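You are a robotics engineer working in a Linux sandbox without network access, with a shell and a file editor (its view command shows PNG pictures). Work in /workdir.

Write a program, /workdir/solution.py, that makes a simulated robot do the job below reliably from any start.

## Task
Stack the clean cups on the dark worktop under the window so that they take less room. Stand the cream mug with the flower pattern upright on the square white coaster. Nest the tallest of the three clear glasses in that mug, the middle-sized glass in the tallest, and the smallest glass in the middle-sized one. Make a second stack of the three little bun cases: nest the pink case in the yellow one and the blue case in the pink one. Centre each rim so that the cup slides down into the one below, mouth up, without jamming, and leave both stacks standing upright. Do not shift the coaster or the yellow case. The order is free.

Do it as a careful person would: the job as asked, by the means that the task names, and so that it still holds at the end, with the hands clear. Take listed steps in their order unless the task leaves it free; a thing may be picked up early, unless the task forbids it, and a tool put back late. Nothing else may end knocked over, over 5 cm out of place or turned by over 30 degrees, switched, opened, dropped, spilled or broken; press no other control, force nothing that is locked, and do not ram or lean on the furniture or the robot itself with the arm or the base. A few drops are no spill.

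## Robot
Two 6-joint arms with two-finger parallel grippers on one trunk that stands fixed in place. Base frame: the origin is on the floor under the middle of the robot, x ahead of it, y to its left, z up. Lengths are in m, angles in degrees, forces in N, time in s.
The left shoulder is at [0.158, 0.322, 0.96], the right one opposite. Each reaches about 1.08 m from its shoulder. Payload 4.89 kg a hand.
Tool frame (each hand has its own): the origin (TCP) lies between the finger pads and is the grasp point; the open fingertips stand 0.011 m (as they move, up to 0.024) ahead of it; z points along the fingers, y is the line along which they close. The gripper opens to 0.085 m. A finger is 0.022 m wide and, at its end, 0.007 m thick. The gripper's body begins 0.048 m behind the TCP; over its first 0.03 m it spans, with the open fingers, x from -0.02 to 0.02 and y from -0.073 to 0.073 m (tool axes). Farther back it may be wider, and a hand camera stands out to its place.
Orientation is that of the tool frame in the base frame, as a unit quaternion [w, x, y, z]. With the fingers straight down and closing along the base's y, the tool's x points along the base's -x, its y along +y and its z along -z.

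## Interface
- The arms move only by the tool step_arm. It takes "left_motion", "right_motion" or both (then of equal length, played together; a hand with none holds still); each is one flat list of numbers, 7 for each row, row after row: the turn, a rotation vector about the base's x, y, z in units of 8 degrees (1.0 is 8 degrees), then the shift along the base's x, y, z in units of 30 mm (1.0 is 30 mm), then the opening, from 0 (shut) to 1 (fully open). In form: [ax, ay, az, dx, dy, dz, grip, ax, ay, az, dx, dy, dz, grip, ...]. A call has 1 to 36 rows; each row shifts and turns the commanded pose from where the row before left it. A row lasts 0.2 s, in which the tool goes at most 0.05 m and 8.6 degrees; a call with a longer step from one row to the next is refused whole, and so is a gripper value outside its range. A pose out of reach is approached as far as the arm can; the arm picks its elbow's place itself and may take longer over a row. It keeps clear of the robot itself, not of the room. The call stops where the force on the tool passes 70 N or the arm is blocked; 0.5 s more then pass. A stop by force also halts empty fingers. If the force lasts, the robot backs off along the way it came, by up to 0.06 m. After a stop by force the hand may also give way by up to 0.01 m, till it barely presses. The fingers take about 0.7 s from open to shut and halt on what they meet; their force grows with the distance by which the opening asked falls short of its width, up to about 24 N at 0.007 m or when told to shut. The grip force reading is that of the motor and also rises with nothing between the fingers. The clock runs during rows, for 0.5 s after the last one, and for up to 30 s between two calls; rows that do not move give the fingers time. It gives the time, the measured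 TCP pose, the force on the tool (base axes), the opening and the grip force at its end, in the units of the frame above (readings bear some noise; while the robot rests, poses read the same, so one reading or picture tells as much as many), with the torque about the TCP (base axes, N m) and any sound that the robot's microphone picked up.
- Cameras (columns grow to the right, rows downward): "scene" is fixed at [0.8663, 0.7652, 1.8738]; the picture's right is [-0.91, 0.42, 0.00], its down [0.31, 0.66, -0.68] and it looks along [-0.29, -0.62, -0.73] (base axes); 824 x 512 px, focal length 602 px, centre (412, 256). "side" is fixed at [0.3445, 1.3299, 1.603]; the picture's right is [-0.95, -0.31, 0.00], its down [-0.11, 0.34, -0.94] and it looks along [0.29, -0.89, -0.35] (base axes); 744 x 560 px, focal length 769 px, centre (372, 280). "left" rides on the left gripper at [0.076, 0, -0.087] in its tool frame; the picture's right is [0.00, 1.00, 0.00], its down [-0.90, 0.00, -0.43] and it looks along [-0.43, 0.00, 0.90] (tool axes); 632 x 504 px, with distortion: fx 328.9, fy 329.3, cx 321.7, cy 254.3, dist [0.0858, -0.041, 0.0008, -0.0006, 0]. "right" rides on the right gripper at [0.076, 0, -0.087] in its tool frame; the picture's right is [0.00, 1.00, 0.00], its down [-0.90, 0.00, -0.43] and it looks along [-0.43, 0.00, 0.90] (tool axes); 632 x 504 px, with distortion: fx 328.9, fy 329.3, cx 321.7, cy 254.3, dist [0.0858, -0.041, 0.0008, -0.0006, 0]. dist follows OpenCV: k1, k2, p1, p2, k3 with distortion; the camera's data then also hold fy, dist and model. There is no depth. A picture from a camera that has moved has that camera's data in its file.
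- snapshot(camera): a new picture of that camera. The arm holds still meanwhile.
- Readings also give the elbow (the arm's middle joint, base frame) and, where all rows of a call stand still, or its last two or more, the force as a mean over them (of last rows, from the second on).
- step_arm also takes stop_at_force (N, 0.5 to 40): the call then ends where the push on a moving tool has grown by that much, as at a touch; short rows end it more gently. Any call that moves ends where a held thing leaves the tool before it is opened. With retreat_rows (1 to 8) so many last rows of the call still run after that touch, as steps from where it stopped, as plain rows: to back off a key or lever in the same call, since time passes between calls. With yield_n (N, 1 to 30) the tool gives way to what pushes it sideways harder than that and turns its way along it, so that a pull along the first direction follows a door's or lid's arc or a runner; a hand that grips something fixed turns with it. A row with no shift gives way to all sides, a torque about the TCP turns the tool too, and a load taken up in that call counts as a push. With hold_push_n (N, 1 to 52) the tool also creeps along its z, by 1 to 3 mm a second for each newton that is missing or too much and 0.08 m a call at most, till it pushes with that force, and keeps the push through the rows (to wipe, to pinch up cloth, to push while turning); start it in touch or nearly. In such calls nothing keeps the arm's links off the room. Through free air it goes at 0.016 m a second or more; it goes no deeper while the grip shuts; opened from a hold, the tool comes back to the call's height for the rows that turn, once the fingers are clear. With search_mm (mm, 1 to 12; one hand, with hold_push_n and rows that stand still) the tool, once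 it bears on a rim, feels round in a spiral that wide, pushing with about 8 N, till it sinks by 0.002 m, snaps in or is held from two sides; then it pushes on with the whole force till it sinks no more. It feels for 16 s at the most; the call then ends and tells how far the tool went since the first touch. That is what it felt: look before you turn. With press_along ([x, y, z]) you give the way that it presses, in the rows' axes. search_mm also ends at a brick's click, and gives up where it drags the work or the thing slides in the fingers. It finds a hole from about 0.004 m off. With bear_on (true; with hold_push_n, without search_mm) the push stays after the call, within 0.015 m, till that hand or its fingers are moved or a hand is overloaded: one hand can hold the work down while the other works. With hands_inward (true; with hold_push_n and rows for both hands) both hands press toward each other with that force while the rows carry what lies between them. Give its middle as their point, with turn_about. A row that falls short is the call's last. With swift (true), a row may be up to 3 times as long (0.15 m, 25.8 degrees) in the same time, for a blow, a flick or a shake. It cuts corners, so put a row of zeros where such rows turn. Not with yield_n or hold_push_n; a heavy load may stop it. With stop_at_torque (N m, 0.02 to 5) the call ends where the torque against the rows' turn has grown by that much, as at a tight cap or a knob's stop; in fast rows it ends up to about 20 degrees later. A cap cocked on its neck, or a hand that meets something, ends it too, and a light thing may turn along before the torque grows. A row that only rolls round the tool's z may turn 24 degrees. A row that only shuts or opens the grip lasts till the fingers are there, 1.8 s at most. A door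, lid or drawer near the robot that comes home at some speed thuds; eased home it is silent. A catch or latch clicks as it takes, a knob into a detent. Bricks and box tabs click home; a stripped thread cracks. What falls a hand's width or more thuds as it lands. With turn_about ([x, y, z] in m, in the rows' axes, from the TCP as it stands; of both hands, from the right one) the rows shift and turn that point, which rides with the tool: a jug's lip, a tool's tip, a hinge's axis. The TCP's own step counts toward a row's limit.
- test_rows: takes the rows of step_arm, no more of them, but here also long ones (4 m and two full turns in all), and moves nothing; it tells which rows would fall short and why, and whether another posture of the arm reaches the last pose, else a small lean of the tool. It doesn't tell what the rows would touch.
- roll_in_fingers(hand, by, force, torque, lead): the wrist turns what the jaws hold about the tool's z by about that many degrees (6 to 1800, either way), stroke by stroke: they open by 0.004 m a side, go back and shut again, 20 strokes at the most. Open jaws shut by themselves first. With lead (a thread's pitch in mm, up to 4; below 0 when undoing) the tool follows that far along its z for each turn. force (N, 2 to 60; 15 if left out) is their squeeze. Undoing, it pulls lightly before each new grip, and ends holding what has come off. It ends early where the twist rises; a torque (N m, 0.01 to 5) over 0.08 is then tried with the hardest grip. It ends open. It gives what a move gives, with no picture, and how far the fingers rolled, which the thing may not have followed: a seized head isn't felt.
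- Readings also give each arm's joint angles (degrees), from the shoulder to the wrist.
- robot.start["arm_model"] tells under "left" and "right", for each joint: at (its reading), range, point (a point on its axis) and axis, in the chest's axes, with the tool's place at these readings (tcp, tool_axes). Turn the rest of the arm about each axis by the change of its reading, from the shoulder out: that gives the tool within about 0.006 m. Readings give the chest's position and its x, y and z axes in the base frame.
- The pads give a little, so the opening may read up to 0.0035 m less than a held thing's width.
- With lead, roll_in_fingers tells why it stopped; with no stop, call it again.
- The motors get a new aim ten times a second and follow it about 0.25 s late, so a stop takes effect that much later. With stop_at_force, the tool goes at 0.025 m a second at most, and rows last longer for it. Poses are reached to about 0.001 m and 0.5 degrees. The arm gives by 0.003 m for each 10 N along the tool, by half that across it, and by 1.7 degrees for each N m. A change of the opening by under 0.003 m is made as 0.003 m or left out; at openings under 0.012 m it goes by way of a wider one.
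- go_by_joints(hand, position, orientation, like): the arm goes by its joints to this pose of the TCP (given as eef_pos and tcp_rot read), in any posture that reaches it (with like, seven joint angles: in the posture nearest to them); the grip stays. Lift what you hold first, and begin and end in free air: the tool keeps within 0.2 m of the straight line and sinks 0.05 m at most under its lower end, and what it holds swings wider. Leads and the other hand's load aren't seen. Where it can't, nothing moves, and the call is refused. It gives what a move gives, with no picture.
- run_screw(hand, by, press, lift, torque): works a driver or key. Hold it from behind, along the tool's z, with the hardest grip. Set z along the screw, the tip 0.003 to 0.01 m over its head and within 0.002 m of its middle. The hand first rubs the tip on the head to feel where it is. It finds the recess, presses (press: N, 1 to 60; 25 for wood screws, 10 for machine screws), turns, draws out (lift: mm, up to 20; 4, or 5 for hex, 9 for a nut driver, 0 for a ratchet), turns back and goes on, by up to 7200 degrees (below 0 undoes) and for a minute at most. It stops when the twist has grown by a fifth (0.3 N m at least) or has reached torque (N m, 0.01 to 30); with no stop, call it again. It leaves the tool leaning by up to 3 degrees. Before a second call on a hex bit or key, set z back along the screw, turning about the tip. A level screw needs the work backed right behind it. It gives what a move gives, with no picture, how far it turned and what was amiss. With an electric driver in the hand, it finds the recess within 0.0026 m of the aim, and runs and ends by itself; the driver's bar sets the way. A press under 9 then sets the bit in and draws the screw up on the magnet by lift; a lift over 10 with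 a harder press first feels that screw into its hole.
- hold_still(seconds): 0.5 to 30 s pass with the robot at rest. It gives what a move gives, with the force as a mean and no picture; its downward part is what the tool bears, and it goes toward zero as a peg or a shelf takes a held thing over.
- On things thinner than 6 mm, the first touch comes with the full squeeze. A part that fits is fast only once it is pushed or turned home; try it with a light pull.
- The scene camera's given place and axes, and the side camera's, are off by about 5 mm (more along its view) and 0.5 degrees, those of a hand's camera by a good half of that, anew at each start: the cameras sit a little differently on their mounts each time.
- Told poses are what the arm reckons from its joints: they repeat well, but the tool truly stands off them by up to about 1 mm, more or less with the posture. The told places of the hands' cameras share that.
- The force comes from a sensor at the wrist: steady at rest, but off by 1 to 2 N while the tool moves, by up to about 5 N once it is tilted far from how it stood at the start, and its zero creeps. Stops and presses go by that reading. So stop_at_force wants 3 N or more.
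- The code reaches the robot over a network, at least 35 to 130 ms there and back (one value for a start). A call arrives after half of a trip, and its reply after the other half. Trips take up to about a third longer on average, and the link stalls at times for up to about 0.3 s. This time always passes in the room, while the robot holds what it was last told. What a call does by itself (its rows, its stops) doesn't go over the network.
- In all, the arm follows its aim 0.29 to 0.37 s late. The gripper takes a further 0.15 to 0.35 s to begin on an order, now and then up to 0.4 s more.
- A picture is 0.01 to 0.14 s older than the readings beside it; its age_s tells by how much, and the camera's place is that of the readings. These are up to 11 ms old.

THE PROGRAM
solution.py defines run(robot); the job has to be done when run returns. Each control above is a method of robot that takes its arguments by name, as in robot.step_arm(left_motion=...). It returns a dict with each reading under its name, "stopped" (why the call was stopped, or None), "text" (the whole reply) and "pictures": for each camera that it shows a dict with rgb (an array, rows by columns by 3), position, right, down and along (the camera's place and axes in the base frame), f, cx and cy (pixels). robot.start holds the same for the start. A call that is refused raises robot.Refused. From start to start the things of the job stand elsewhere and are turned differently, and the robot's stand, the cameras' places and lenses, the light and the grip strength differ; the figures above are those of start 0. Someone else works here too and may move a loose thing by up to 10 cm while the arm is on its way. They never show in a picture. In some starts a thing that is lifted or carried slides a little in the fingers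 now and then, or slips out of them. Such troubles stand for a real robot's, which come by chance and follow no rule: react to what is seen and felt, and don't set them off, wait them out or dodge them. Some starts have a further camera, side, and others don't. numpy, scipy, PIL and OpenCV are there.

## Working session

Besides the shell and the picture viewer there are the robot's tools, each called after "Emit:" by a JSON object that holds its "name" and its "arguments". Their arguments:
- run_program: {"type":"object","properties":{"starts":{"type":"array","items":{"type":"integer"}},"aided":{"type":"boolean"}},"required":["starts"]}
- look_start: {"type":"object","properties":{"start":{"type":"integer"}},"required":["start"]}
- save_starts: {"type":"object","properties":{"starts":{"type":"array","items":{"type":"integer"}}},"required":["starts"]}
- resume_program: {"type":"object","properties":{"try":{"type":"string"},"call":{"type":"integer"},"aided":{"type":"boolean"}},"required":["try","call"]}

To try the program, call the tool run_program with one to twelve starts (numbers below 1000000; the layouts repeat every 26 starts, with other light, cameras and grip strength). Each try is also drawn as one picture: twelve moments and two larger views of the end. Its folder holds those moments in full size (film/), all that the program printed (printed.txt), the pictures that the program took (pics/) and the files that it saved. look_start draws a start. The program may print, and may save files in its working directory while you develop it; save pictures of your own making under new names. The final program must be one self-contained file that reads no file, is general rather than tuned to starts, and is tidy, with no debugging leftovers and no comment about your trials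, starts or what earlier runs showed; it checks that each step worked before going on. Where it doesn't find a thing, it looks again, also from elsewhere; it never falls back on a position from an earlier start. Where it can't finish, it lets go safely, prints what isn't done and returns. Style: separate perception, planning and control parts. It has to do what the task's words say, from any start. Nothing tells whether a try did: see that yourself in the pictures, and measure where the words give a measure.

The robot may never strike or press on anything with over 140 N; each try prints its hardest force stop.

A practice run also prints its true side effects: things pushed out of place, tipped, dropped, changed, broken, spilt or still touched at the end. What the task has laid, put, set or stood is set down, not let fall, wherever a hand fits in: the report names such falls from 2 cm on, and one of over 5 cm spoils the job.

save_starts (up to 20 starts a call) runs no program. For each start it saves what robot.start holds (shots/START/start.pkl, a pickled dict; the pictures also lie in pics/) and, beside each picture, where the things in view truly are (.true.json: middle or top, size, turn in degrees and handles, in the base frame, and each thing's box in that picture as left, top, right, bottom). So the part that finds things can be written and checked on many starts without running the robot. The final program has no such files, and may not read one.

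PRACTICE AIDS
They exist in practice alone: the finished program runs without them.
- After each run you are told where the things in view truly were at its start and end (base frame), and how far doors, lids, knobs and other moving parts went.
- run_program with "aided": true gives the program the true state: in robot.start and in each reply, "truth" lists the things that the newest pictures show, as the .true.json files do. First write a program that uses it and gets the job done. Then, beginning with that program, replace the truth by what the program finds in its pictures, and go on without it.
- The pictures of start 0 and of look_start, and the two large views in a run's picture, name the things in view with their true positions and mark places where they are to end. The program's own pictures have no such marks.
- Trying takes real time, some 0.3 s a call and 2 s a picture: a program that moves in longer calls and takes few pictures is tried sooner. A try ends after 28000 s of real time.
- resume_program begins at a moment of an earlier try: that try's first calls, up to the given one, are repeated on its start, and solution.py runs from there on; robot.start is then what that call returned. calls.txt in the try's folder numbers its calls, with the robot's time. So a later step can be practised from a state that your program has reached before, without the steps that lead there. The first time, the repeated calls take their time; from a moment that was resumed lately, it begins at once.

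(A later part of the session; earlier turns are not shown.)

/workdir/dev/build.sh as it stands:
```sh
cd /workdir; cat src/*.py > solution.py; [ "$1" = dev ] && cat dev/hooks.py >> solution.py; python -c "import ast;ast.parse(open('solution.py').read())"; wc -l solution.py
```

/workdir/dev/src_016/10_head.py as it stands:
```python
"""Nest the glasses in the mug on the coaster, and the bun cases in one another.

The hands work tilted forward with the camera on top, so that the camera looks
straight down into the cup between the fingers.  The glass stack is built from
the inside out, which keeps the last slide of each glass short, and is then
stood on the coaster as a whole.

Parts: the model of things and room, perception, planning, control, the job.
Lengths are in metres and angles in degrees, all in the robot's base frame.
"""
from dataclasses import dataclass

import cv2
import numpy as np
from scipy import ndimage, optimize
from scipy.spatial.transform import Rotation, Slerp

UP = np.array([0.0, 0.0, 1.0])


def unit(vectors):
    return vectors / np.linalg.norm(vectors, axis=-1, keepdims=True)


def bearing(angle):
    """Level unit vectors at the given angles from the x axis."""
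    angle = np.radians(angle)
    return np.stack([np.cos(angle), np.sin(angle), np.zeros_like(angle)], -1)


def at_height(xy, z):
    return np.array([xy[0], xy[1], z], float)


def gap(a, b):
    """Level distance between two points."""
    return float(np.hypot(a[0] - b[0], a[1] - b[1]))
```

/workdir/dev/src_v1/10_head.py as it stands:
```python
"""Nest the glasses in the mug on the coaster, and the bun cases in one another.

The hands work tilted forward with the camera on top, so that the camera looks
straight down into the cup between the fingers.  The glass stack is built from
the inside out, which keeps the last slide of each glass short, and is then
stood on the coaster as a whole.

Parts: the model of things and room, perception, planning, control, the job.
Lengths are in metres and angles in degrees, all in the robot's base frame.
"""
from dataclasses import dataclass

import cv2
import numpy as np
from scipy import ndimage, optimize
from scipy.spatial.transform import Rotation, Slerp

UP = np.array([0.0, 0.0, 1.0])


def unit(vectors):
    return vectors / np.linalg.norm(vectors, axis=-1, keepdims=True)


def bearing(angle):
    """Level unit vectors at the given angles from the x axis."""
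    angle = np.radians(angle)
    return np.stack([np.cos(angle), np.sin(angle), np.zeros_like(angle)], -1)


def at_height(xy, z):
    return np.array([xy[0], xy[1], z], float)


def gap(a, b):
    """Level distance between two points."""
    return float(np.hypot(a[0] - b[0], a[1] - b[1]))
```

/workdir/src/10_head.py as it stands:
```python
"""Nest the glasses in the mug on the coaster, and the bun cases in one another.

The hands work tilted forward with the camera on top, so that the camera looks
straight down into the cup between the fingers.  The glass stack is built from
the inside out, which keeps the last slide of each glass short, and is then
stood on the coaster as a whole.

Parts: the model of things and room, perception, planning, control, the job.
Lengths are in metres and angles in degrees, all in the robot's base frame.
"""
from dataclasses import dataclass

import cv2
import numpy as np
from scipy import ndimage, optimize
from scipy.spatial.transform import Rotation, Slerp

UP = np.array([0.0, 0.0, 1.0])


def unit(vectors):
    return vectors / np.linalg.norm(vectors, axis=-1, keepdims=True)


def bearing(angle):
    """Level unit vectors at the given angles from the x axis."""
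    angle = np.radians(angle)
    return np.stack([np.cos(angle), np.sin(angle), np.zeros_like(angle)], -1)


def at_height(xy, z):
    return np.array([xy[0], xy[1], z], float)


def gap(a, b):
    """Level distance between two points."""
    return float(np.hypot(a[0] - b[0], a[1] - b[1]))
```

```bash
cd /workdir; sed -i '/^from scipy import ndimage, optimize$/d' src/10_head.py; sh dev/build.sh; grep -n "ndimage\|optimize\|pickle\|truth\|open(" solution.py; python -c "import solution; print('ok')"; cp solution.py dev/final_a.py
```

```text
1477 solution.py
ok
```

Emit:
{"name": "run_program", "arguments": {"starts": [54,55,56,57,58,59,60,61,62,63,64,65]}}

```text
start 54: the program ran to its end; ended at 233 s after 146 calls; force stops 0; side effects: none; picture: runs/017_start54/film.png
truly, at the start (base frame, m): flowered mug middle [0.87, 0.235, 0.959], turned 76.0 degrees; coaster middle [0.706, -0.143, 0.912], turned 19.0 degrees; tumbler middle [0.745, 0.09, 0.96], turned 56.0 degrees; sill mug top [0.865, 0.217, 0.916], turned 76.0 degrees; juice glass middle [0.723, 0.202, 0.95], turned 105.0 degrees; tumbler top [0.745, 0.09, 0.919], turned 56.0 degrees; sherry glass middle [0.864, -0.158, 0.945], turned 159.0 degrees; juice glass top [0.723, 0.202, 0.919], turned 105.0 degrees; bun case middle [0.924, -0.349, 0.926], turned 147.0 degrees; bun case top [0.76, -0.277, 0.914], turned -155.0 degrees; bun case middle [0.706, -0.012, 0.926], turned -174.0 degrees; bun case top [0.924, -0.349, 0.914], turned 147.0 degrees; bun case middle [0.76, -0.277, 0.926], turned -155.0 degrees; microwave stop button middle [0.768, -0.482, 1.341], slid to -0.0 (shut 0.0, open 0.002); washing machine power button middle [0.609, -0.213, 0.762], slid to -0.0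 (shut 0.0, open 0.002)
truly, at the end (base frame, m): flowered mug middle [0.717, -0.128, 0.964], turned 52.0 degrees; coaster middle [0.706, -0.143, 0.912], turned 19.0 degrees; tumbler middle [0.706, -0.144, 0.971], turned 41.0 degrees; sill mug top [0.705, -0.143, 0.921], turned 52.0 degrees; juice glass middle [0.704, -0.145, 0.97], turned 80.0 degrees; tumbler top [0.706, -0.144, 0.93], turned 41.0 degrees; sherry glass middle [0.704, -0.145, 0.975], turned 157.0 degrees; juice glass top [0.704, -0.145, 0.939], turned 80.0 degrees; bun case middle [0.759, -0.277, 0.938], turned 152.0 degrees; bun case top [0.759, -0.277, 0.914], turned -154.0 degrees; bun case middle [0.759, -0.278, 0.95], turned 164.0 degrees; bun case top [0.759, -0.277, 0.926], turned 152.0 degrees; microwave stop button middle [0.768, -0.482, 1.341], slid to -0.0 (shut 0.0, open 0.002); bun case middle [0.759, -0.277, 0.926], turned -154.0 degrees; washing machine start button middle [0.609, -0.318, 0.762], slid to -0.0 (shut 0.0, open 0.002)
truly, parts that move: microwave stop button slides from 0 (shut) to 2 (open) mm: -0 at the start, -0 to -0 on the way, -0 at the end; washing machine power button slides from 0 (shut) to 2 (open) mm: -0 at the start, -0 to -0 on the way, -0 at the end; washing machine soap drawer slides from 0 (shut) to 200 (open) mm: 0 at the start, 0 to 0 on the way, 0 at the end; washing machine start button slides from 0 (shut) to 2 (open) mm: -0 at the start, -0 to -0 on the way, -0 at the end; washing machine program dial turns from 0 (shut) to 315 (open) degrees: -0 at the start, -0 to -0 on the way, -0 at the end

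start 55: the program ran to its end; ended at 239 s after 154 calls; force stops 0; side effects: none; picture: runs/017_start55/film.png
truly, at the start (base frame, m): flowered mug middle [1.04, 0.123, 0.959], turned -84.0 degrees; coaster middle [0.919, -0.039, 0.912], turned -1.0 degrees; tumbler middle [0.805, 0.225, 0.96], turned -162.0 degrees; sill mug top [1.038, 0.142, 0.916], turned -84.0 degrees; juice glass middle [0.812, -0.019, 0.95], turned 2.0 degrees; tumbler top [0.805, 0.225, 0.919], turned -162.0 degrees; sherry glass middle [0.79, -0.144, 0.945], turned -118.0 degrees; juice glass top [0.812, -0.019, 0.919], turned 2.0 degrees; bun case middle [0.892, -0.34, 0.926], turned -143.0 degrees; bun case top [0.749, -0.332, 0.914], turned -82.0 degrees; bun case middle [0.927, -0.164, 0.926], turned -19.0 degrees; bun case top [0.892, -0.34, 0.914], turned -143.0 degrees
truly, at the end (base frame, m): flowered mug middle [0.922, -0.058, 0.964], turned -80.0 degrees; coaster middle [0.919, -0.04, 0.912], turned -1.0 degrees; tumbler middle [0.92, -0.038, 0.971], turned -164.0 degrees; sill mug top [0.919, -0.04, 0.921], turned -80.0 degrees; juice glass middle [0.919, -0.039, 0.97], turned 14.0 degrees; tumbler top [0.92, -0.038, 0.93], turned -164.0 degrees; sherry glass middle [0.919, -0.039, 0.975], turned -115.0 degrees; juice glass top [0.919, -0.039, 0.939], turned 14.0 degrees; bun case middle [0.748, -0.333, 0.939], turned -147.0 degrees; bun case top [0.748, -0.333, 0.914], turned -83.0 degrees; bun case middle [0.749, -0.333, 0.953], turned -39.0 degrees; bun case top [0.748, -0.333, 0.928], turned -147.0 degrees; microwave start button middle [0.774, -0.482, 1.341], slid to -0.0 (shut 0.0, open 0.002); bun case middle [0.748, -0.333, 0.926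], turned -83.0 degrees; microwave stop button middle [0.818, -0.482, 1.341], slid to -0.0 (shut 0.0, open 0.002)
truly, parts that move: washing machine soap drawer slides from 0 (shut) to 200 (open) mm: 0 at the start, 0 to 0 on the way, 0 at the end; washing machine program dial turns from 0 (shut) to 315 (open) degrees: -0 at the start, -0 to -0 on the way, -0 at the end; microwave start button slides from 0 (shut) to 2 (open) mm: -0 at the start, -0 to -0 on the way, -0 at the end; microwave stop button slides from 0 (shut) to 2 (open) mm: -0 at the start, -0 to -0 on the way, -0 at the end; washing machine start button slides from 0 (shut) to 2 (open) mm: -0 at the start, -0 to -0 on the way, -0 at the end; washing machine power button slides from 0 (shut) to 2 (open) mm: -0 at the start, -0 to -0 on the way, -0 at the end

start 56: the program ran to its end; ended at 275 s after 170 calls; force stops 0; side effects: none; picture: runs/017_start56/film.png
truly, at the start (base frame, m): flowered mug middle [1.006, 0.166, 0.959], turned 80.0 degrees; coaster middle [0.819, 0.076, 0.912], turned -135.0 degrees; tumbler middle [0.864, 0.217, 0.96], turned -154.0 degrees; sill mug top [1.003, 0.148, 0.916], turned 80.0 degrees; juice glass middle [0.875, -0.09, 0.95], turned -113.0 degrees; tumbler top [0.864, 0.217, 0.919], turned -154.0 degrees; sherry glass middle [0.76, -0.249, 0.945], turned 24.0 degrees; juice glass top [0.875, -0.09, 0.919], turned -113.0 degrees; bun case middle [0.944, -0.245, 0.926], turned 120.0 degrees; bun case top [0.84, -0.347, 0.914], turned 158.0 degrees; bun case middle [1.027, -0.36, 0.926], turned -120.0 degrees; bun case top [0.944, -0.245, 0.914], turned 120.0 degrees; microwave start button middle [0.824, -0.482, 1.341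], slid to -0.0 (shut 0.0, open 0.002); bun case middle [0.84, -0.347, 0.926], turned 158.0 degrees
truly, at the end (base frame, m): flowered mug middle [0.811, 0.094, 0.964], turned 112.0 degrees; coaster middle [0.819, 0.076, 0.912], turned -135.0 degrees; tumbler middle [0.82, 0.077, 0.971], turned -125.0 degrees; sill mug top [0.818, 0.077, 0.921], turned 112.0 degrees; juice glass middle [0.821, 0.076, 0.97], turned -67.0 degrees; tumbler top [0.82, 0.077, 0.93], turned -125.0 degrees; sherry glass middle [0.821, 0.076, 0.975], turned 88.0 degrees; juice glass top [0.821, 0.076, 0.939], turned -67.0 degrees; bun case middle [0.839, -0.348, 0.938], turned 114.0 degrees; bun case top [0.839, -0.348, 0.914], turned 158.0 degrees; bun case middle [0.84, -0.349, 0.952], turned -115.0 degrees; bun case top [0.839, -0.347, 0.927], turned 114.0 degrees; microwave start button middle [0.824, -0.482, 1.341], slid to -0.0 (shut 0.0, open 0.002); microwave stop button middle [0.868, -0.482, 1.341], slid to -0.0 (shut 0.0, open 0.002); bun case middle [0.839, -0.348, 0.926], turned 158.0 degrees; microwave time dial middle [0.846, -0.473, 1.437], turned to 0.0 degrees (shut 0.0, open 330.0)
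truly, parts that move: microwave start button slides from 0 (shut) to 2 (open) mm: -0 at the start, -0 to -0 on the way, -0 at the end; washing machine soap drawer slides from 0 (shut) to 200 (open) mm: 0 at the start, 0 to 0 on the way, 0 at the end; washing machine program dial turns from 0 (shut) to 315 (open) degrees: -0 at the start, -0 to -0 on the way, -0 at the end; microwave stop button slides from 0 (shut) to 2 (open) mm: -0 at the start, -0 to -0 on the way, -0 at the end; microwave time dial turns from 0 (shut) to 330 (open) degrees: 0 at the start, 0 to 0 on the way, 0 at the end; toaster lever slides from 0 (shut) to 74 (open) mm: -0 at the start, -0 to -0 on the way, -0 at the end
Trying again: the pink case is not where it was.

start 57: the program ran to its end; ended at 353 s after 192 calls; force stops 0; side effects: none; picture: runs/017_start57/film.png
truly, at the start (base frame, m): flowered mug middle [0.924, 0.22, 0.959], turned 160.0 degrees; coaster middle [0.891, -0.093, 0.912], turned 132.0 degrees; tumbler middle [0.737, 0.132, 0.96], turned 137.0 degrees; sill mug top [0.941, 0.214, 0.916], turned 160.0 degrees; juice glass middle [0.73, 0.014, 0.95], turned 157.0 degrees; tumbler top [0.737, 0.132, 0.919], turned 137.0 degrees; sherry glass middle [0.766, -0.146, 0.945], turned 165.0 degrees; juice glass top [0.73, 0.014, 0.919], turned 157.0 degrees; bun case middle [0.966, -0.307, 0.926], turned 165.0 degrees; bun case top [0.737, -0.364, 0.914], turned 47.0 degrees; bun case middle [0.855, -0.273, 0.926], turned 103.0 degrees; bun case top [0.966, -0.307, 0.914], turned 165.0 degrees
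truly, at the end (base frame, m): flowered mug middle [0.876, -0.082, 0.964], turned 143.0 degrees; coaster middle [0.891, -0.093, 0.912], turned 132.0 degrees; tumbler middle [0.892, -0.093, 0.971], turned 129.0 degrees; sill mug top [0.891, -0.093, 0.921], turned 143.0 degrees; juice glass middle [0.89, -0.094, 0.97], turned 155.0 degrees; tumbler top [0.892, -0.093, 0.93], turned 129.0 degrees; sherry glass middle [0.89, -0.094, 0.975], turned 155.0 degrees; juice glass top [0.89, -0.094, 0.939], turned 155.0 degrees; bun case middle [0.736, -0.365, 0.939], turned 160.0 degrees; bun case top [0.737, -0.365, 0.914], turned 47.0 degrees; bun case middle [0.737, -0.365, 0.952], turned 102.0 degrees; bun case top [0.736, -0.365, 0.928], turned 160.0 degrees; microwave start button middle [0.774, -0.482, 1.341], slid to -0.0 (shut 0.0, open 0.002); bun case middle [0.737, -0.365, 0.926], turned 47.0 degrees; microwave stop button middle [0.818, -0.482, 1.341], slid to -0.0 (shut 0.0, open 0.002); microwave time dial middle [0.796, -0.473, 1.437], turned to 0.0 degrees (shut 0.0, open 330.0)
truly, parts that move: washing machine soap drawer slides from 0 (shut) to 200 (open) mm: 0 at the start, 0 to 0 on the way, 0 at the end; washing machine program dial turns from 0 (shut) to 315 (open) degrees: -0 at the start, -0 to -0 on the way, -0 at the end; microwave start button slides from 0 (shut) to 2 (open) mm: -0 at the start, -0 to -0 on the way, -0 at the end; microwave stop button slides from 0 (shut) to 2 (open) mm: -0 at the start, -0 to -0 on the way, -0 at the end; microwave time dial turns from 0 (shut) to 330 (open) degrees: 0 at the start, 0 to 0 on the way, 0 at the end; washing machine start button slides from 0 (shut) to 2 (open) mm: -0 at the start, -0 to -0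 on the way, -0 at the end; toaster cancel button slides from 0 (shut) to 2 (open) mm: -0 at the start, -0 to -0 on the way, -0 at the end
Trying again: the blue case is not where it was.

start 58: the program ran to its end; ended at 309 s after 165 calls; force stops 0; side effects: none; picture: runs/017_start58/film.png
truly, at the start (base frame, m): flowered mug middle [1.037, 0.325, 0.959], turned -105.0 degrees; coaster middle [0.973, -0.069, 0.912], turned 172.0 degrees; tumbler middle [0.78, 0.181, 0.96], turned 36.0 degrees; sill mug top [1.042, 0.343, 0.916], turned -105.0 degrees; juice glass middle [0.82, 0.08, 0.95], turned 50.0 degrees; tumbler top [0.78, 0.181, 0.919], turned 36.0 degrees; sherry glass middle [0.894, -0.16, 0.945], turned 91.0 degrees; juice glass top [0.82, 0.08, 0.919], turned 50.0 degrees; bun case middle [0.982, -0.211, 0.926], turned -155.0 degrees; bun case top [0.914, -0.375, 0.914], turned -75.0 degrees; bun case middle [1.056, -0.333, 0.926], turned 98.0 degrees; bun case top [0.982, -0.211, 0.914], turned -155.0 degrees
truly, at the end (base frame, m): flowered mug middle [0.973, -0.087, 0.964], turned -91.0 degrees; coaster middle [0.973, -0.069, 0.912], turned 172.0 degrees; tumbler middle [0.973, -0.066, 0.971], turned 64.0 degrees; sill mug top [0.973, -0.068, 0.921], turned -91.0 degrees; juice glass middle [0.974, -0.065, 0.97], turned 84.0 degrees; tumbler top [0.973, -0.066, 0.93], turned 64.0 degrees; sherry glass middle [0.974, -0.065, 0.975], turned 136.0 degrees; juice glass top [0.974, -0.065, 0.939], turned 84.0 degrees; bun case middle [0.914, -0.376, 0.938], turned -162.0 degrees; bun case top [0.913, -0.376, 0.914], turned -75.0 degrees; bun case middle [0.914, -0.377, 0.952], turned 91.0 degrees; bun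 case top [0.913, -0.376, 0.927], turned -162.0 degrees; microwave start button middle [0.824, -0.482, 1.341], slid to -0.0 (shut 0.0, open 0.002); microwave stop button middle [0.868, -0.482, 1.341], slid to -0.0 (shut 0.0, open 0.002); microwave time dial middle [0.846, -0.473, 1.437], turned to 0.0 degrees (shut 0.0, open 330.0)
truly, parts that move: washing machine soap drawer slides from 0 (shut) to 200 (open) mm: 0 at the start, 0 to 0 on the way, 0 at the end; washing machine program dial turns from 0 (shut) to 315 (open) degrees: -0 at the start, -0 to -0 on the way, -0 at the end; microwave start button slides from 0 (shut) to 2 (open) mm: -0 at the start, -0 to -0 on the way, -0 at the end; microwave stop button slides from 0 (shut) to 2 (open) mm: -0 at the start, -0 to -0 on the way, -0 at the end; microwave time dial turns from 0 (shut) to 330 (open) degrees: 0 at the start, 0 to 0 on the way, 0 at the end; washing machine start button slides from 0 (shut) to 2 (open) mm: -0 at the start, -0 to -0 on the way, -0 at the end; washing machine power button slides from 0 (shut) to 2 (open) mm: -0 at the start, -0 to -0 on the way, -0 at the end; toaster cancel button slides from 0 (shut) to 2 (open) mm: -0 at the start, -0 to -0 on the way, -0 at the end

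start 59: the program ran to its end; ended at 417 s after 214 calls; force stops 0; side effects: none; picture: runs/017_start59/film.png
truly, at the start (base frame, m): flowered mug middle [0.817, 0.104, 0.959], turned 146.0 degrees; coaster middle [1.036, 0.145, 0.912], turned 10.0 degrees; tumbler middle [0.737, 0.274, 0.96], turned 133.0 degrees; sill mug top [0.832, 0.094, 0.916], turned 146.0 degrees; juice glass middle [0.873, -0.012, 0.95], turned -14.0 degrees; tumbler top [0.737, 0.274, 0.919], turned 133.0 degrees; sherry glass middle [0.791, -0.112, 0.945], turned 17.0 degrees; juice glass top [0.873, -0.012, 0.919], turned -14.0 degrees; bun case middle [0.889, -0.357, 0.926], turned -178.0 degrees; bun case top [0.783, -0.369, 0.914], turned -44.0 degrees; bun case middle [0.807, -0.248, 0.926], turned -170.0 degrees; bun case top [0.889, -0.357, 0.914], turned -178.0 degrees
truly, at the end (base frame, m): flowered mug middle [1.02, 0.155, 0.964], turned 150.0 degrees; coaster middle [1.036, 0.145, 0.912], turned 10.0 degrees; tumbler middle [1.038, 0.146, 0.971], turned 122.0 degrees; sill mug top [1.036, 0.145, 0.921], turned 150.0 degrees; juice glass middle [1.038, 0.144, 0.97], turned -7.0 degrees; tumbler top [1.038, 0.146, 0.93], turned 122.0 degrees; sherry glass middle [1.038, 0.144, 0.975], turned 44.0 degrees; juice glass top [1.038, 0.144, 0.939], turned -7.0 degrees; bun case middle [0.782, -0.369, 0.938], turned 175.0 degrees; bun case top [0.782, -0.369, 0.914], turned -43.0 degrees; bun case middle [0.782, -0.369, 0.951], turned 174.0 degrees; bun case top [0.782, -0.369, 0.926], turned 175.0 degrees; microwave start button middle [0.774, -0.482, 1.341], slid to -0.0 (shut 0.0, open 0.002); microwave stop button middle [0.818, -0.482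, 1.341], slid to -0.0 (shut 0.0, open 0.002); bun case middle [0.782, -0.369, 0.926], turned -43.0 degrees; microwave time dial middle [0.796, -0.473, 1.437], turned to 0.0 degrees (shut 0.0, open 330.0)
truly, parts that move: washing machine soap drawer slides from 0 (shut) to 200 (open) mm: 0 at the start, 0 to 0 on the way, 0 at the end; washing machine program dial turns from 0 (shut) to 315 (open) degrees: -0 at the start, -0 to -0 on the way, -0 at the end; microwave start button slides from 0 (shut) to 2 (open) mm: -0 at the start, -0 to -0 on the way, -0 at the end; microwave stop button slides from 0 (shut) to 2 (open) mm: -0 at the start, -0 to -0 on the way, -0 at the end; microwave time dial turns from 0 (shut) to 330 (open) degrees: 0 at the start, 0 to 0 on the way, 0 at the end; washing machine power button slides from 0 (shut) to 2 (open) mm: -0 at the start, -0 to -0 on the way, -0 at the end; washing machine start button slides from 0 (shut) to 2 (open) mm: -0 at the start, -0 to -0 on the way, -0 at the end; toaster cancel button slides from 0 (shut) to 2 (open) mm: -0 at the start, -0 to -0 on the way, -0 at the end
Trying again: stopped in row 9 (right hand): the held thing left the tool.

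start 60: the program ran to its end; ended at 462 s after 257 calls; force stops 0; side effects: none; picture: runs/017_start60/film.png
truly, at the start (base frame, m): flowered mug middle [0.92, 0.382, 0.959], turned 27.0 degrees; coaster middle [0.932, 0.121, 0.912], turned 102.0 degrees; tumbler middle [0.731, 0.107, 0.96], turned -56.0 degrees; sill mug top [0.903, 0.374, 0.916], turned 27.0 degrees; juice glass middle [0.785, -0.206, 0.95], turned -176.0 degrees; tumbler top [0.731, 0.107, 0.919], turned -56.0 degrees; sherry glass middle [0.847, -0.112, 0.945], turned -96.0 degrees; juice glass top [0.785, -0.206, 0.919], turned -176.0 degrees; bun case middle [0.873, -0.228, 0.926], turned 90.0 degrees; bun case top [0.902, -0.324, 0.914], turned 81.0 degrees; bun case middle [0.92, -0.14, 0.926], turned -180.0 degrees; bun case top [0.873, -0.228, 0.914], turned 90.0 degrees
truly, at the end (base frame, m): flowered mug middle [0.951, 0.123, 0.964], turned -1.0 degrees; coaster middle [0.932, 0.121, 0.912], turned 102.0 degrees; tumbler middle [0.931, 0.122, 0.971], turned -63.0 degrees; sill mug top [0.932, 0.123, 0.921], turned -1.0 degrees; juice glass middle [0.93, 0.12, 0.97], turned -141.0 degrees; tumbler top [0.931, 0.122, 0.93], turned -63.0 degrees; sherry glass middle [0.93, 0.12, 0.975], turned -64.0 degrees; juice glass top [0.93, 0.12, 0.939], turned -141.0 degrees; bun case middle [0.901, -0.324, 0.938], turned 82.0 degrees; bun case top [0.901, -0.324, 0.914], turned 81.0 degrees; bun case middle [0.901, -0.324, 0.951], turned 130.0 degrees; bun case top [0.901, -0.324, 0.927], turned 82.0 degrees; microwave start button middle [0.774, -0.482, 1.341], slid to -0.0 (shut 0.0, open 0.002); microwave stop button middle [0.818, -0.482, 1.341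], slid to -0.0 (shut 0.0, open 0.002); microwave time dial middle [0.796, -0.473, 1.437], turned to 0.0 degrees (shut 0.0, open 330.0)
truly, parts that move: washing machine soap drawer slides from 0 (shut) to 200 (open) mm: 0 at the start, 0 to 0 on the way, 0 at the end; washing machine program dial turns from 0 (shut) to 315 (open) degrees: -0 at the start, -0 to -0 on the way, -0 at the end; microwave start button slides from 0 (shut) to 2 (open) mm: -0 at the start, -0 to -0 on the way, -0 at the end; microwave stop button slides from 0 (shut) to 2 (open) mm: -0 at the start, -0 to -0 on the way, -0 at the end; microwave time dial turns from 0 (shut) to 330 (open) degrees: 0 at the start, 0 to 0 on the way, 0 at the end
Trying again: the middle glass is not where it was.
Trying again: the tall glass has slid in the fingers.
Trying again: the blue case has slid in the fingers.
Trying again: stopped in row 7 (left hand): the held thing left the tool.

start 61: the program ran to its end; ended at 287 s after 168 calls; force stops 0; side effects: none; picture: runs/017_start61/film.png
truly, at the start (base frame, m): flowered mug middle [0.932, 0.312, 0.959], turned 121.0 degrees; coaster middle [0.842, 0.001, 0.912], turned 111.0 degrees; tumbler middle [0.764, 0.137, 0.96], turned 139.0 degrees; sill mug top [0.942, 0.296, 0.916], turned 121.0 degrees; juice glass middle [0.718, 0.012, 0.95], turned 159.0 degrees; tumbler top [0.764, 0.137, 0.919], turned 139.0 degrees; sherry glass middle [0.775, -0.14, 0.945], turned -172.0 degrees; juice glass top [0.718, 0.012, 0.919], turned 159.0 degrees; bun case middle [0.947, -0.333, 0.926], turned -65.0 degrees; bun case top [0.795, -0.376, 0.914], turned 170.0 degrees; bun case middle [0.681, -0.186, 0.926], turned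 157.0 degrees; bun case top [0.947, -0.333, 0.914], turned -65.0 degrees
truly, at the end (base frame, m): flowered mug middle [0.834, 0.019, 0.964], turned 113.0 degrees; coaster middle [0.842, 0.001, 0.912], turned 111.0 degrees; tumbler middle [0.843, 0.001, 0.971], turned 146.0 degrees; juice glass middle [0.844, 0.0, 0.97], turned 172.0 degrees; sherry glass middle [0.844, 0.0, 0.975], turned -162.0 degrees; bun case middle [0.795, -0.38, 0.938], turned -64.0 degrees; bun case top [0.795, -0.38, 0.914], turned 169.0 degrees; bun case middle [0.795, -0.38, 0.952], turned 144.0 degrees; bun case top [0.795, -0.38, 0.926], turned -64.0 degrees; bun case middle [0.795, -0.38, 0.926], turned 169.0 degrees; washing machine start button middle [0.609, -0.318, 0.762], slid to -0.0 (shut 0.0, open 0.002)
truly, parts that move: washing machine soap drawer slides from 0 (shut) to 200 (open) mm: 0 at the start, 0 to 0 on the way, 0 at the end; washing machine start button slides from 0 (shut) to 2 (open) mm: -0 at the start, -0 to -0 on the way, -0 at the end; washing machine power button slides from 0 (shut) to 2 (open) mm: -0 at the start, -0 to -0 on the way, -0 at the end; washing machine program dial turns from 0 (shut) to 315 (open) degrees: -0 at the start, -0 to -0 on the way, -0 at the end; toaster cancel button slides from 0 (shut) to 2 (open) mm: -0 at the start, -0 to -0 on the way, -0 at the end

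start 62: the program ran to its end; ended at 266 s after 161 calls; force stops 0; side effects: none; picture: runs/017_start62/film.png
truly, at the start (base frame, m): flowered mug middle [0.873, 0.201, 0.959], turned -163.0 degrees; coaster middle [0.86, -0.078, 0.912], turned -72.0 degrees; tumbler middle [0.69, 0.095, 0.96], turned 159.0 degrees; sill mug top [0.891, 0.207, 0.916], turned -163.0 degrees; juice glass middle [0.721, -0.003, 0.95], turned -41.0 degrees; tumbler top [0.69, 0.095, 0.919], turned 159.0 degrees; sherry glass middle [0.694, -0.123, 0.945], turned -78.0 degrees; juice glass top [0.721, -0.003, 0.919], turned -41.0 degrees; bun case middle [0.722, -0.342, 0.926], turned 84.0 degrees; bun case top [0.824, -0.383, 0.914], turned 45.0 degrees; bun case middle [0.89, -0.252, 0.926], turned 77.0 degrees; bun case top [0.722, -0.342, 0.914], turned 84.0 degrees
truly, at the end (base frame, m): flowered mug middle [0.842, -0.077, 0.964], turned -179.0 degrees; coaster middle [0.86, -0.078, 0.912], turned -72.0 degrees; tumbler middle [0.862, -0.078, 0.971], turned 150.0 degrees; sill mug top [0.86, -0.077, 0.921], turned -179.0 degrees; juice glass middle [0.863, -0.077, 0.97], turned -41.0 degrees; tumbler top [0.862, -0.078, 0.93], turned 150.0 degrees; sherry glass middle [0.863, -0.077, 0.975], turned -67.0 degrees; juice glass top [0.863, -0.077, 0.939], turned -41.0 degrees; bun case middle [0.823, -0.384, 0.938], turned 85.0 degrees; bun case top [0.823, -0.384, 0.914], turned 44.0 degrees; bun case middle [0.821, -0.384, 0.952], turned 70.0 degrees; bun case top [0.823, -0.384, 0.927], turned 85.0 degrees; microwave start button middle [0.724, -0.482, 1.341], slid to -0.0 (shut 0.0, open 0.002); microwave stop button middle [0.768,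 -0.482, 1.341], slid to -0.0 (shut 0.0, open 0.002); microwave time dial middle [0.746, -0.473, 1.437], turned to 0.0 degrees (shut 0.0, open 330.0); bun case middle [0.823, -0.384, 0.926], turned 44.0 degrees
truly, parts that move: washing machine soap drawer slides from 0 (shut) to 200 (open) mm: 0 at the start, 0 to 0 on the way, 0 at the end; microwave start button slides from 0 (shut) to 2 (open) mm: -0 at the start, -0 to -0 on the way, -0 at the end; microwave stop button slides from 0 (shut) to 2 (open) mm: -0 at the start, -0 to -0 on the way, -0 at the end; microwave time dial turns from 0 (shut) to 330 (open) degrees: 0 at the start, 0 to 0 on the way, 0 at the end; washing machine program dial turns from 0 (shut) to 315 (open) degrees: -0 at the start, -0 to -0 on the way, -0 at the end; washing machine power button slides from 0 (shut) to 2 (open) mm: -0 at the start, -0 to -0 on the way, -0 at the end; washing machine start button slides from 0 (shut) to 2 (open) mm: -0 at the start, -0 to -0 on the way, -0 at the end; toaster cancel button slides from 0 (shut) to 2 (open) mm: -0 at the start, -0 to -0 on the way, -0 at the end
Trying again: the middle glass is not where it was.

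start 63: the program ran to its end; ended at 242 s after 149 calls; force stops 0; side effects: none; picture: runs/017_start63/film.png
truly, at the start (base frame, m): flowered mug middle [1.01, 0.317, 0.959], turned 31.0 degrees; coaster middle [0.944, -0.026, 0.912], turned 79.0 degrees; tumbler middle [0.771, 0.05, 0.96], turned 83.0 degrees; sill mug top [0.994, 0.307, 0.916], turned 31.0 degrees; juice glass middle [0.788, -0.057, 0.95], turned -167.0 degrees; tumbler top [0.771, 0.05, 0.919], turned 83.0 degrees; sherry glass middle [0.882, -0.19, 0.945], turned -51.0 degrees; juice glass top [0.788, -0.057, 0.919], turned -167.0 degrees; bun case middle [0.993, -0.381, 0.926], turned -155.0 degrees; bun case top [0.854, -0.373, 0.914], turned -77.0 degrees; bun case middle [0.979, -0.137, 0.926], turned 101.0 degrees; bun case top [0.993, -0.381, 0.914], turned -155.0 degrees
truly, at the end (base frame, m): flowered mug middle [0.963, -0.028, 0.964], turned -8.0 degrees; coaster middle [0.944, -0.026, 0.912], turned 80.0 degrees; tumbler middle [0.944, -0.027, 0.971], turned 63.0 degrees; sill mug top [0.944, -0.025, 0.921], turned -8.0 degrees; juice glass middle [0.942, -0.027, 0.97], turned -179.0 degrees; tumbler top [0.944, -0.027, 0.93], turned 63.0 degrees; sherry glass middle [0.942, -0.027, 0.975], turned -51.0 degrees; juice glass top [0.942, -0.027, 0.939], turned -179.0 degrees; bun case middle [0.853, -0.374, 0.938], turned -153.0 degrees; bun case top [0.853, -0.374, 0.914], turned -76.0 degrees; bun case middle [0.853, -0.374, 0.951], turned 85.0 degrees; bun case top [0.853, -0.374, 0.927], turned -153.0 degrees; microwave start button middle [0.824, -0.482, 1.341], slid to -0.0 (shut 0.0, open 0.002); microwave stop button middle [0.868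, -0.482, 1.341], slid to -0.0 (shut 0.0, open 0.002); microwave time dial middle [0.846, -0.473, 1.437], turned to 0.0 degrees (shut 0.0, open 330.0); bun case middle [0.853, -0.374, 0.926], turned -76.0 degrees
truly, parts that move: washing machine soap drawer slides from 0 (shut) to 200 (open) mm: 0 at the start, 0 to 0 on the way, 0 at the end; washing machine program dial turns from 0 (shut) to 315 (open) degrees: -0 at the start, -0 to -0 on the way, -0 at the end; microwave start button slides from 0 (shut) to 2 (open) mm: -0 at the start, -0 to -0 on the way, -0 at the end; microwave stop button slides from 0 (shut) to 2 (open) mm: -0 at the start, -0 to -0 on the way, -0 at the end; microwave time dial turns from 0 (shut) to 330 (open) degrees: 0 at the start, 0 to 0 on the way, 0 at the end; washing machine power button slides from 0 (shut) to 2 (open) mm: -0 at the start, -0 to -0 on the way, -0 at the end; toaster cancel button slides from 0 (shut) to 2 (open) mm: -0 at the start, -0 to -0 on the way, -0 at the end

start 64: the program ran to its end; ended at 631 s after 297 calls; force stops 0; side effects: juice glass tipped; sherry glass tipped; picture: runs/017_start64/film.png
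truly, at the start (base frame, m): flowered mug middle [0.874, 0.322, 0.959], turned 14.0 degrees; coaster middle [0.97, 0.01, 0.912], turned -180.0 degrees; tumbler middle [0.776, -0.007, 0.96], turned -74.0 degrees; sill mug top [0.856, 0.317, 0.916], turned 14.0 degrees; juice glass middle [0.865, -0.038, 0.95], turned 101.0 degrees; tumbler top [0.776, -0.007, 0.919], turned -74.0 degrees; sherry glass middle [0.79, -0.184, 0.945], turned -149.0 degrees; juice glass top [0.865, -0.038, 0.919], turned 101.0 degrees; bun case middle [0.973, -0.24, 0.926], turned -154.0 degrees; bun case top [0.858, -0.34, 0.914], turned 89.0 degrees; bun case middle [0.97, -0.14, 0.926], turned -180.0 degrees; bun case top [0.973, -0.24, 0.914], turned -154.0 degrees
truly, at the end (base frame, m): flowered mug middle [0.987, 0.009, 0.964], turned -3.0 degrees; coaster middle [0.97, 0.01, 0.912], turned -180.0 degrees; tumbler middle [0.968, 0.011, 0.971], turned -67.0 degrees; sill mug top [0.969, 0.01, 0.921], turned -3.0 degrees; juice glass middle [0.829, -0.088, 0.935], turned 154.0 degrees; tumbler top [0.968, 0.011, 0.93], turned -67.0 degrees; sherry glass middle [0.827, -0.093, 0.935], turned 172.0 degrees; juice glass top [0.84, -0.06, 0.933], turned 154.0 degrees; bun case middle [0.857, -0.34, 0.939], turned -157.0 degrees; bun case top [0.857, -0.34, 0.914], turned 90.0 degrees; bun case middle [0.857, -0.34, 0.952], turned 168.0 degrees; bun case top [0.857, -0.34, 0.928], turned -157.0 degrees; microwave start button middle [0.824, -0.482, 1.341], slid to -0.0 (shut 0.0, open 0.002); microwave stop button middle [0.868, -0.482, 1.341], slid to -0.0 (shut 0.0, open 0.002); microwave time dial middle [0.846, -0.473, 1.437], turned to 0.0 degrees (shut 0.0, open 330.0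); bun case middle [0.857, -0.34, 0.926], turned 90.0 degrees
truly, parts that move: washing machine soap drawer slides from 0 (shut) to 200 (open) mm: 0 at the start, 0 to 0 on the way, 0 at the end; washing machine program dial turns from 0 (shut) to 315 (open) degrees: -0 at the start, -0 to -0 on the way, -0 at the end; microwave start button slides from 0 (shut) to 2 (open) mm: -0 at the start, -0 to -0 on the way, -0 at the end; microwave stop button slides from 0 (shut) to 2 (open) mm: -0 at the start, -0 to -0 on the way, -0 at the end; microwave time dial turns from 0 (shut) to 330 (open) degrees: 0 at the start, 0 to 0 on the way, 0 at the end
Trying again: stopped in row 6 (left hand): the held thing left the tool.
Trying again: no step can be done as things seem to stand.
Trying again: no step can be done as things seem to stand.
Trying again: no step can be done as things seem to stand.
Not done: the middle glass is not in the tall glass.

start 65: the program ran to its end; ended at 224 s after 147 calls; force stops 0; side effects: none; picture: runs/017_start65/film.png
truly, at the start (base frame, m): flowered mug middle [0.921, 0.247, 0.959], turned -154.0 degrees; coaster middle [0.983, 0.081, 0.912], turned -30.0 degrees; tumbler middle [0.771, 0.182, 0.96], turned 18.0 degrees; sill mug top [0.938, 0.255, 0.916], turned -154.0 degrees; juice glass middle [0.784, -0.016, 0.95], turned 71.0 degrees; tumbler top [0.771, 0.182, 0.919], turned 18.0 degrees; sherry glass middle [0.767, -0.256, 0.945], turned 73.0 degrees; juice glass top [0.784, -0.016, 0.919], turned 71.0 degrees; bun case middle [0.935, -0.27, 0.926], turned 10.0 degrees; bun case top [0.794, -0.367, 0.914], turned 42.0 degrees; bun case middle [0.906, -0.171, 0.926], turned 36.0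 degrees; bun case top [0.935, -0.27, 0.914], turned 10.0 degrees
truly, at the end (base frame, m): flowered mug middle [0.966, 0.074, 0.964], turned -162.0 degrees; coaster middle [0.983, 0.081, 0.912], turned -30.0 degrees; tumbler middle [0.984, 0.081, 0.971], turned 21.0 degrees; sill mug top [0.983, 0.08, 0.921], turned -162.0 degrees; juice glass middle [0.985, 0.08, 0.97], turned 81.0 degrees; tumbler top [0.984, 0.081, 0.93], turned 21.0 degrees; sherry glass middle [0.984, 0.08, 0.975], turned 106.0 degrees; juice glass top [0.985, 0.08, 0.939], turned 81.0 degrees; bun case middle [0.792, -0.368, 0.938], turned 5.0 degrees; bun case top [0.792, -0.368, 0.914], turned 42.0 degrees; bun case middle [0.792, -0.369, 0.952], turned 26.0 degrees; bun case top [0.792, -0.368, 0.926], turned 5.0 degrees; microwave start button middle [0.774, -0.482, 1.341], slid to -0.0 (shut 0.0, open 0.002); microwave stop button middle [0.818, -0.482, 1.341], slid to -0.0 (shut 0.0, open 0.002); bun case middle [0.792, -0.368, 0.926], turned 42.0 degrees
truly, parts that move: washing machine soap drawer slides from 0 (shut) to 200 (open) mm: 0 at the start, 0 to 0 on the way, 0 at the end; washing machine program dial turns from 0 (shut) to 315 (open) degrees: -0 at the start, -0 to -0 on the way, -0 at the end; microwave start button slides from 0 (shut) to 2 (open) mm: -0 at the start, -0 to -0 on the way, -0 at the end; microwave stop button slides from 0 (shut) to 2 (open) mm: -0 at the start, -0 to -0 on the way, -0 at the end; washing machine start button slides from 0 (shut) to 2 (open) mm: -0 at the start, -0 to -0 on the way, -0 at the end; washing machine power button slides from 0 (shut) to 2 (open) mm: -0 at the start, -0 to -0 on the way, -0 at the end
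```

View /workdir/runs/017_start64/film.png

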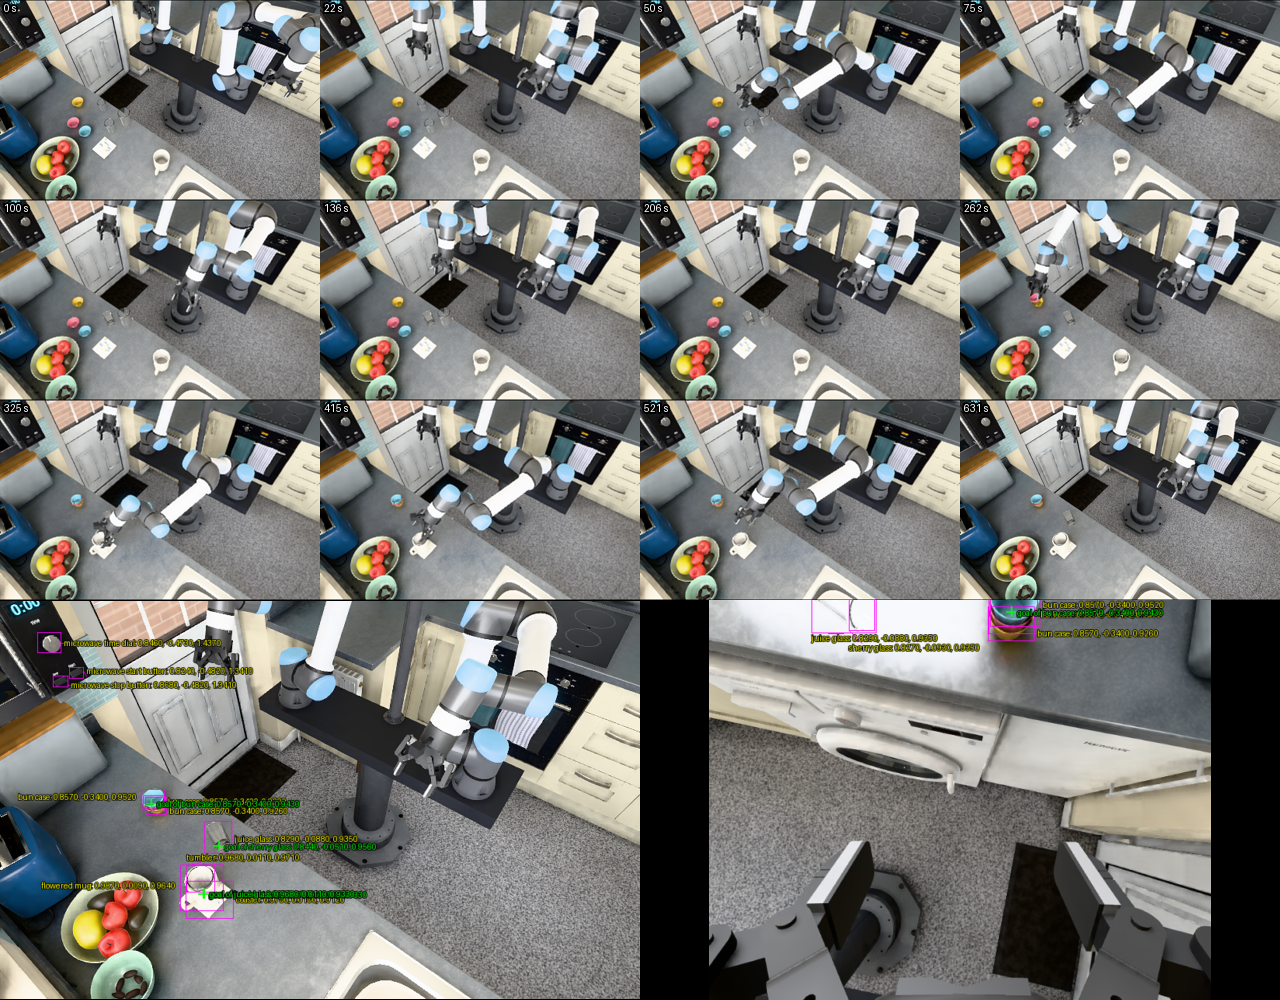

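```bash
cd /workdir; ls runs/017_start64 runs/017_start64/pics | head -40; sed -n 36,62p runs/017_start64/calls.txt | cut -c1-260
```

```text
runs/017_start64:
calls.txt
film
film.png
pics
printed.txt
solution.py

runs/017_start64/pics:
000_left.json
000_left.png
000_right.json
000_right.png
000_scene.json
000_scene.png
000_side.json
000_side.png
003_left.json
003_left.png
005_left.json
005_left.png
008_left.json
008_left.png
013_right.json
013_right.png
015_right.json
015_right.png
018_right.json
018_right.png
023_left.json
023_left.png
025_left.json
025_left.png
027_left.json
027_left.png
030_left.json
030_left.png
032_left.json
032_left.png
034_left.json
36 70.8 s step_arm
37 72.9 s step_arm
38 75.1 s step_arm
39 76.8 s step_arm
40 78.6 s step_arm
41 78.7 s snapshot
42 80.5 s step_arm
43 80.6 s snapshot
44 82.7 s step_arm
45 82.8 s snapshot
46 84.5 s step_arm
47 84.8 s snapshot
48 86.8 s step_arm
49 86.9 s snapshot
50 88.4 s step_arm
51 88.5 s snapshot
52 90.5 s step_arm
53 90.5 s snapshot
54 92.7 s step_arm
55 94.4 s step_arm
56 96.3 s step_arm
57 96.4 s snapshot
58 99.8 s step_arm
59 99.9 s snapshot
60 102.4 s step_arm
61 102.5 s snapshot
62 104.9 s step_arm
```

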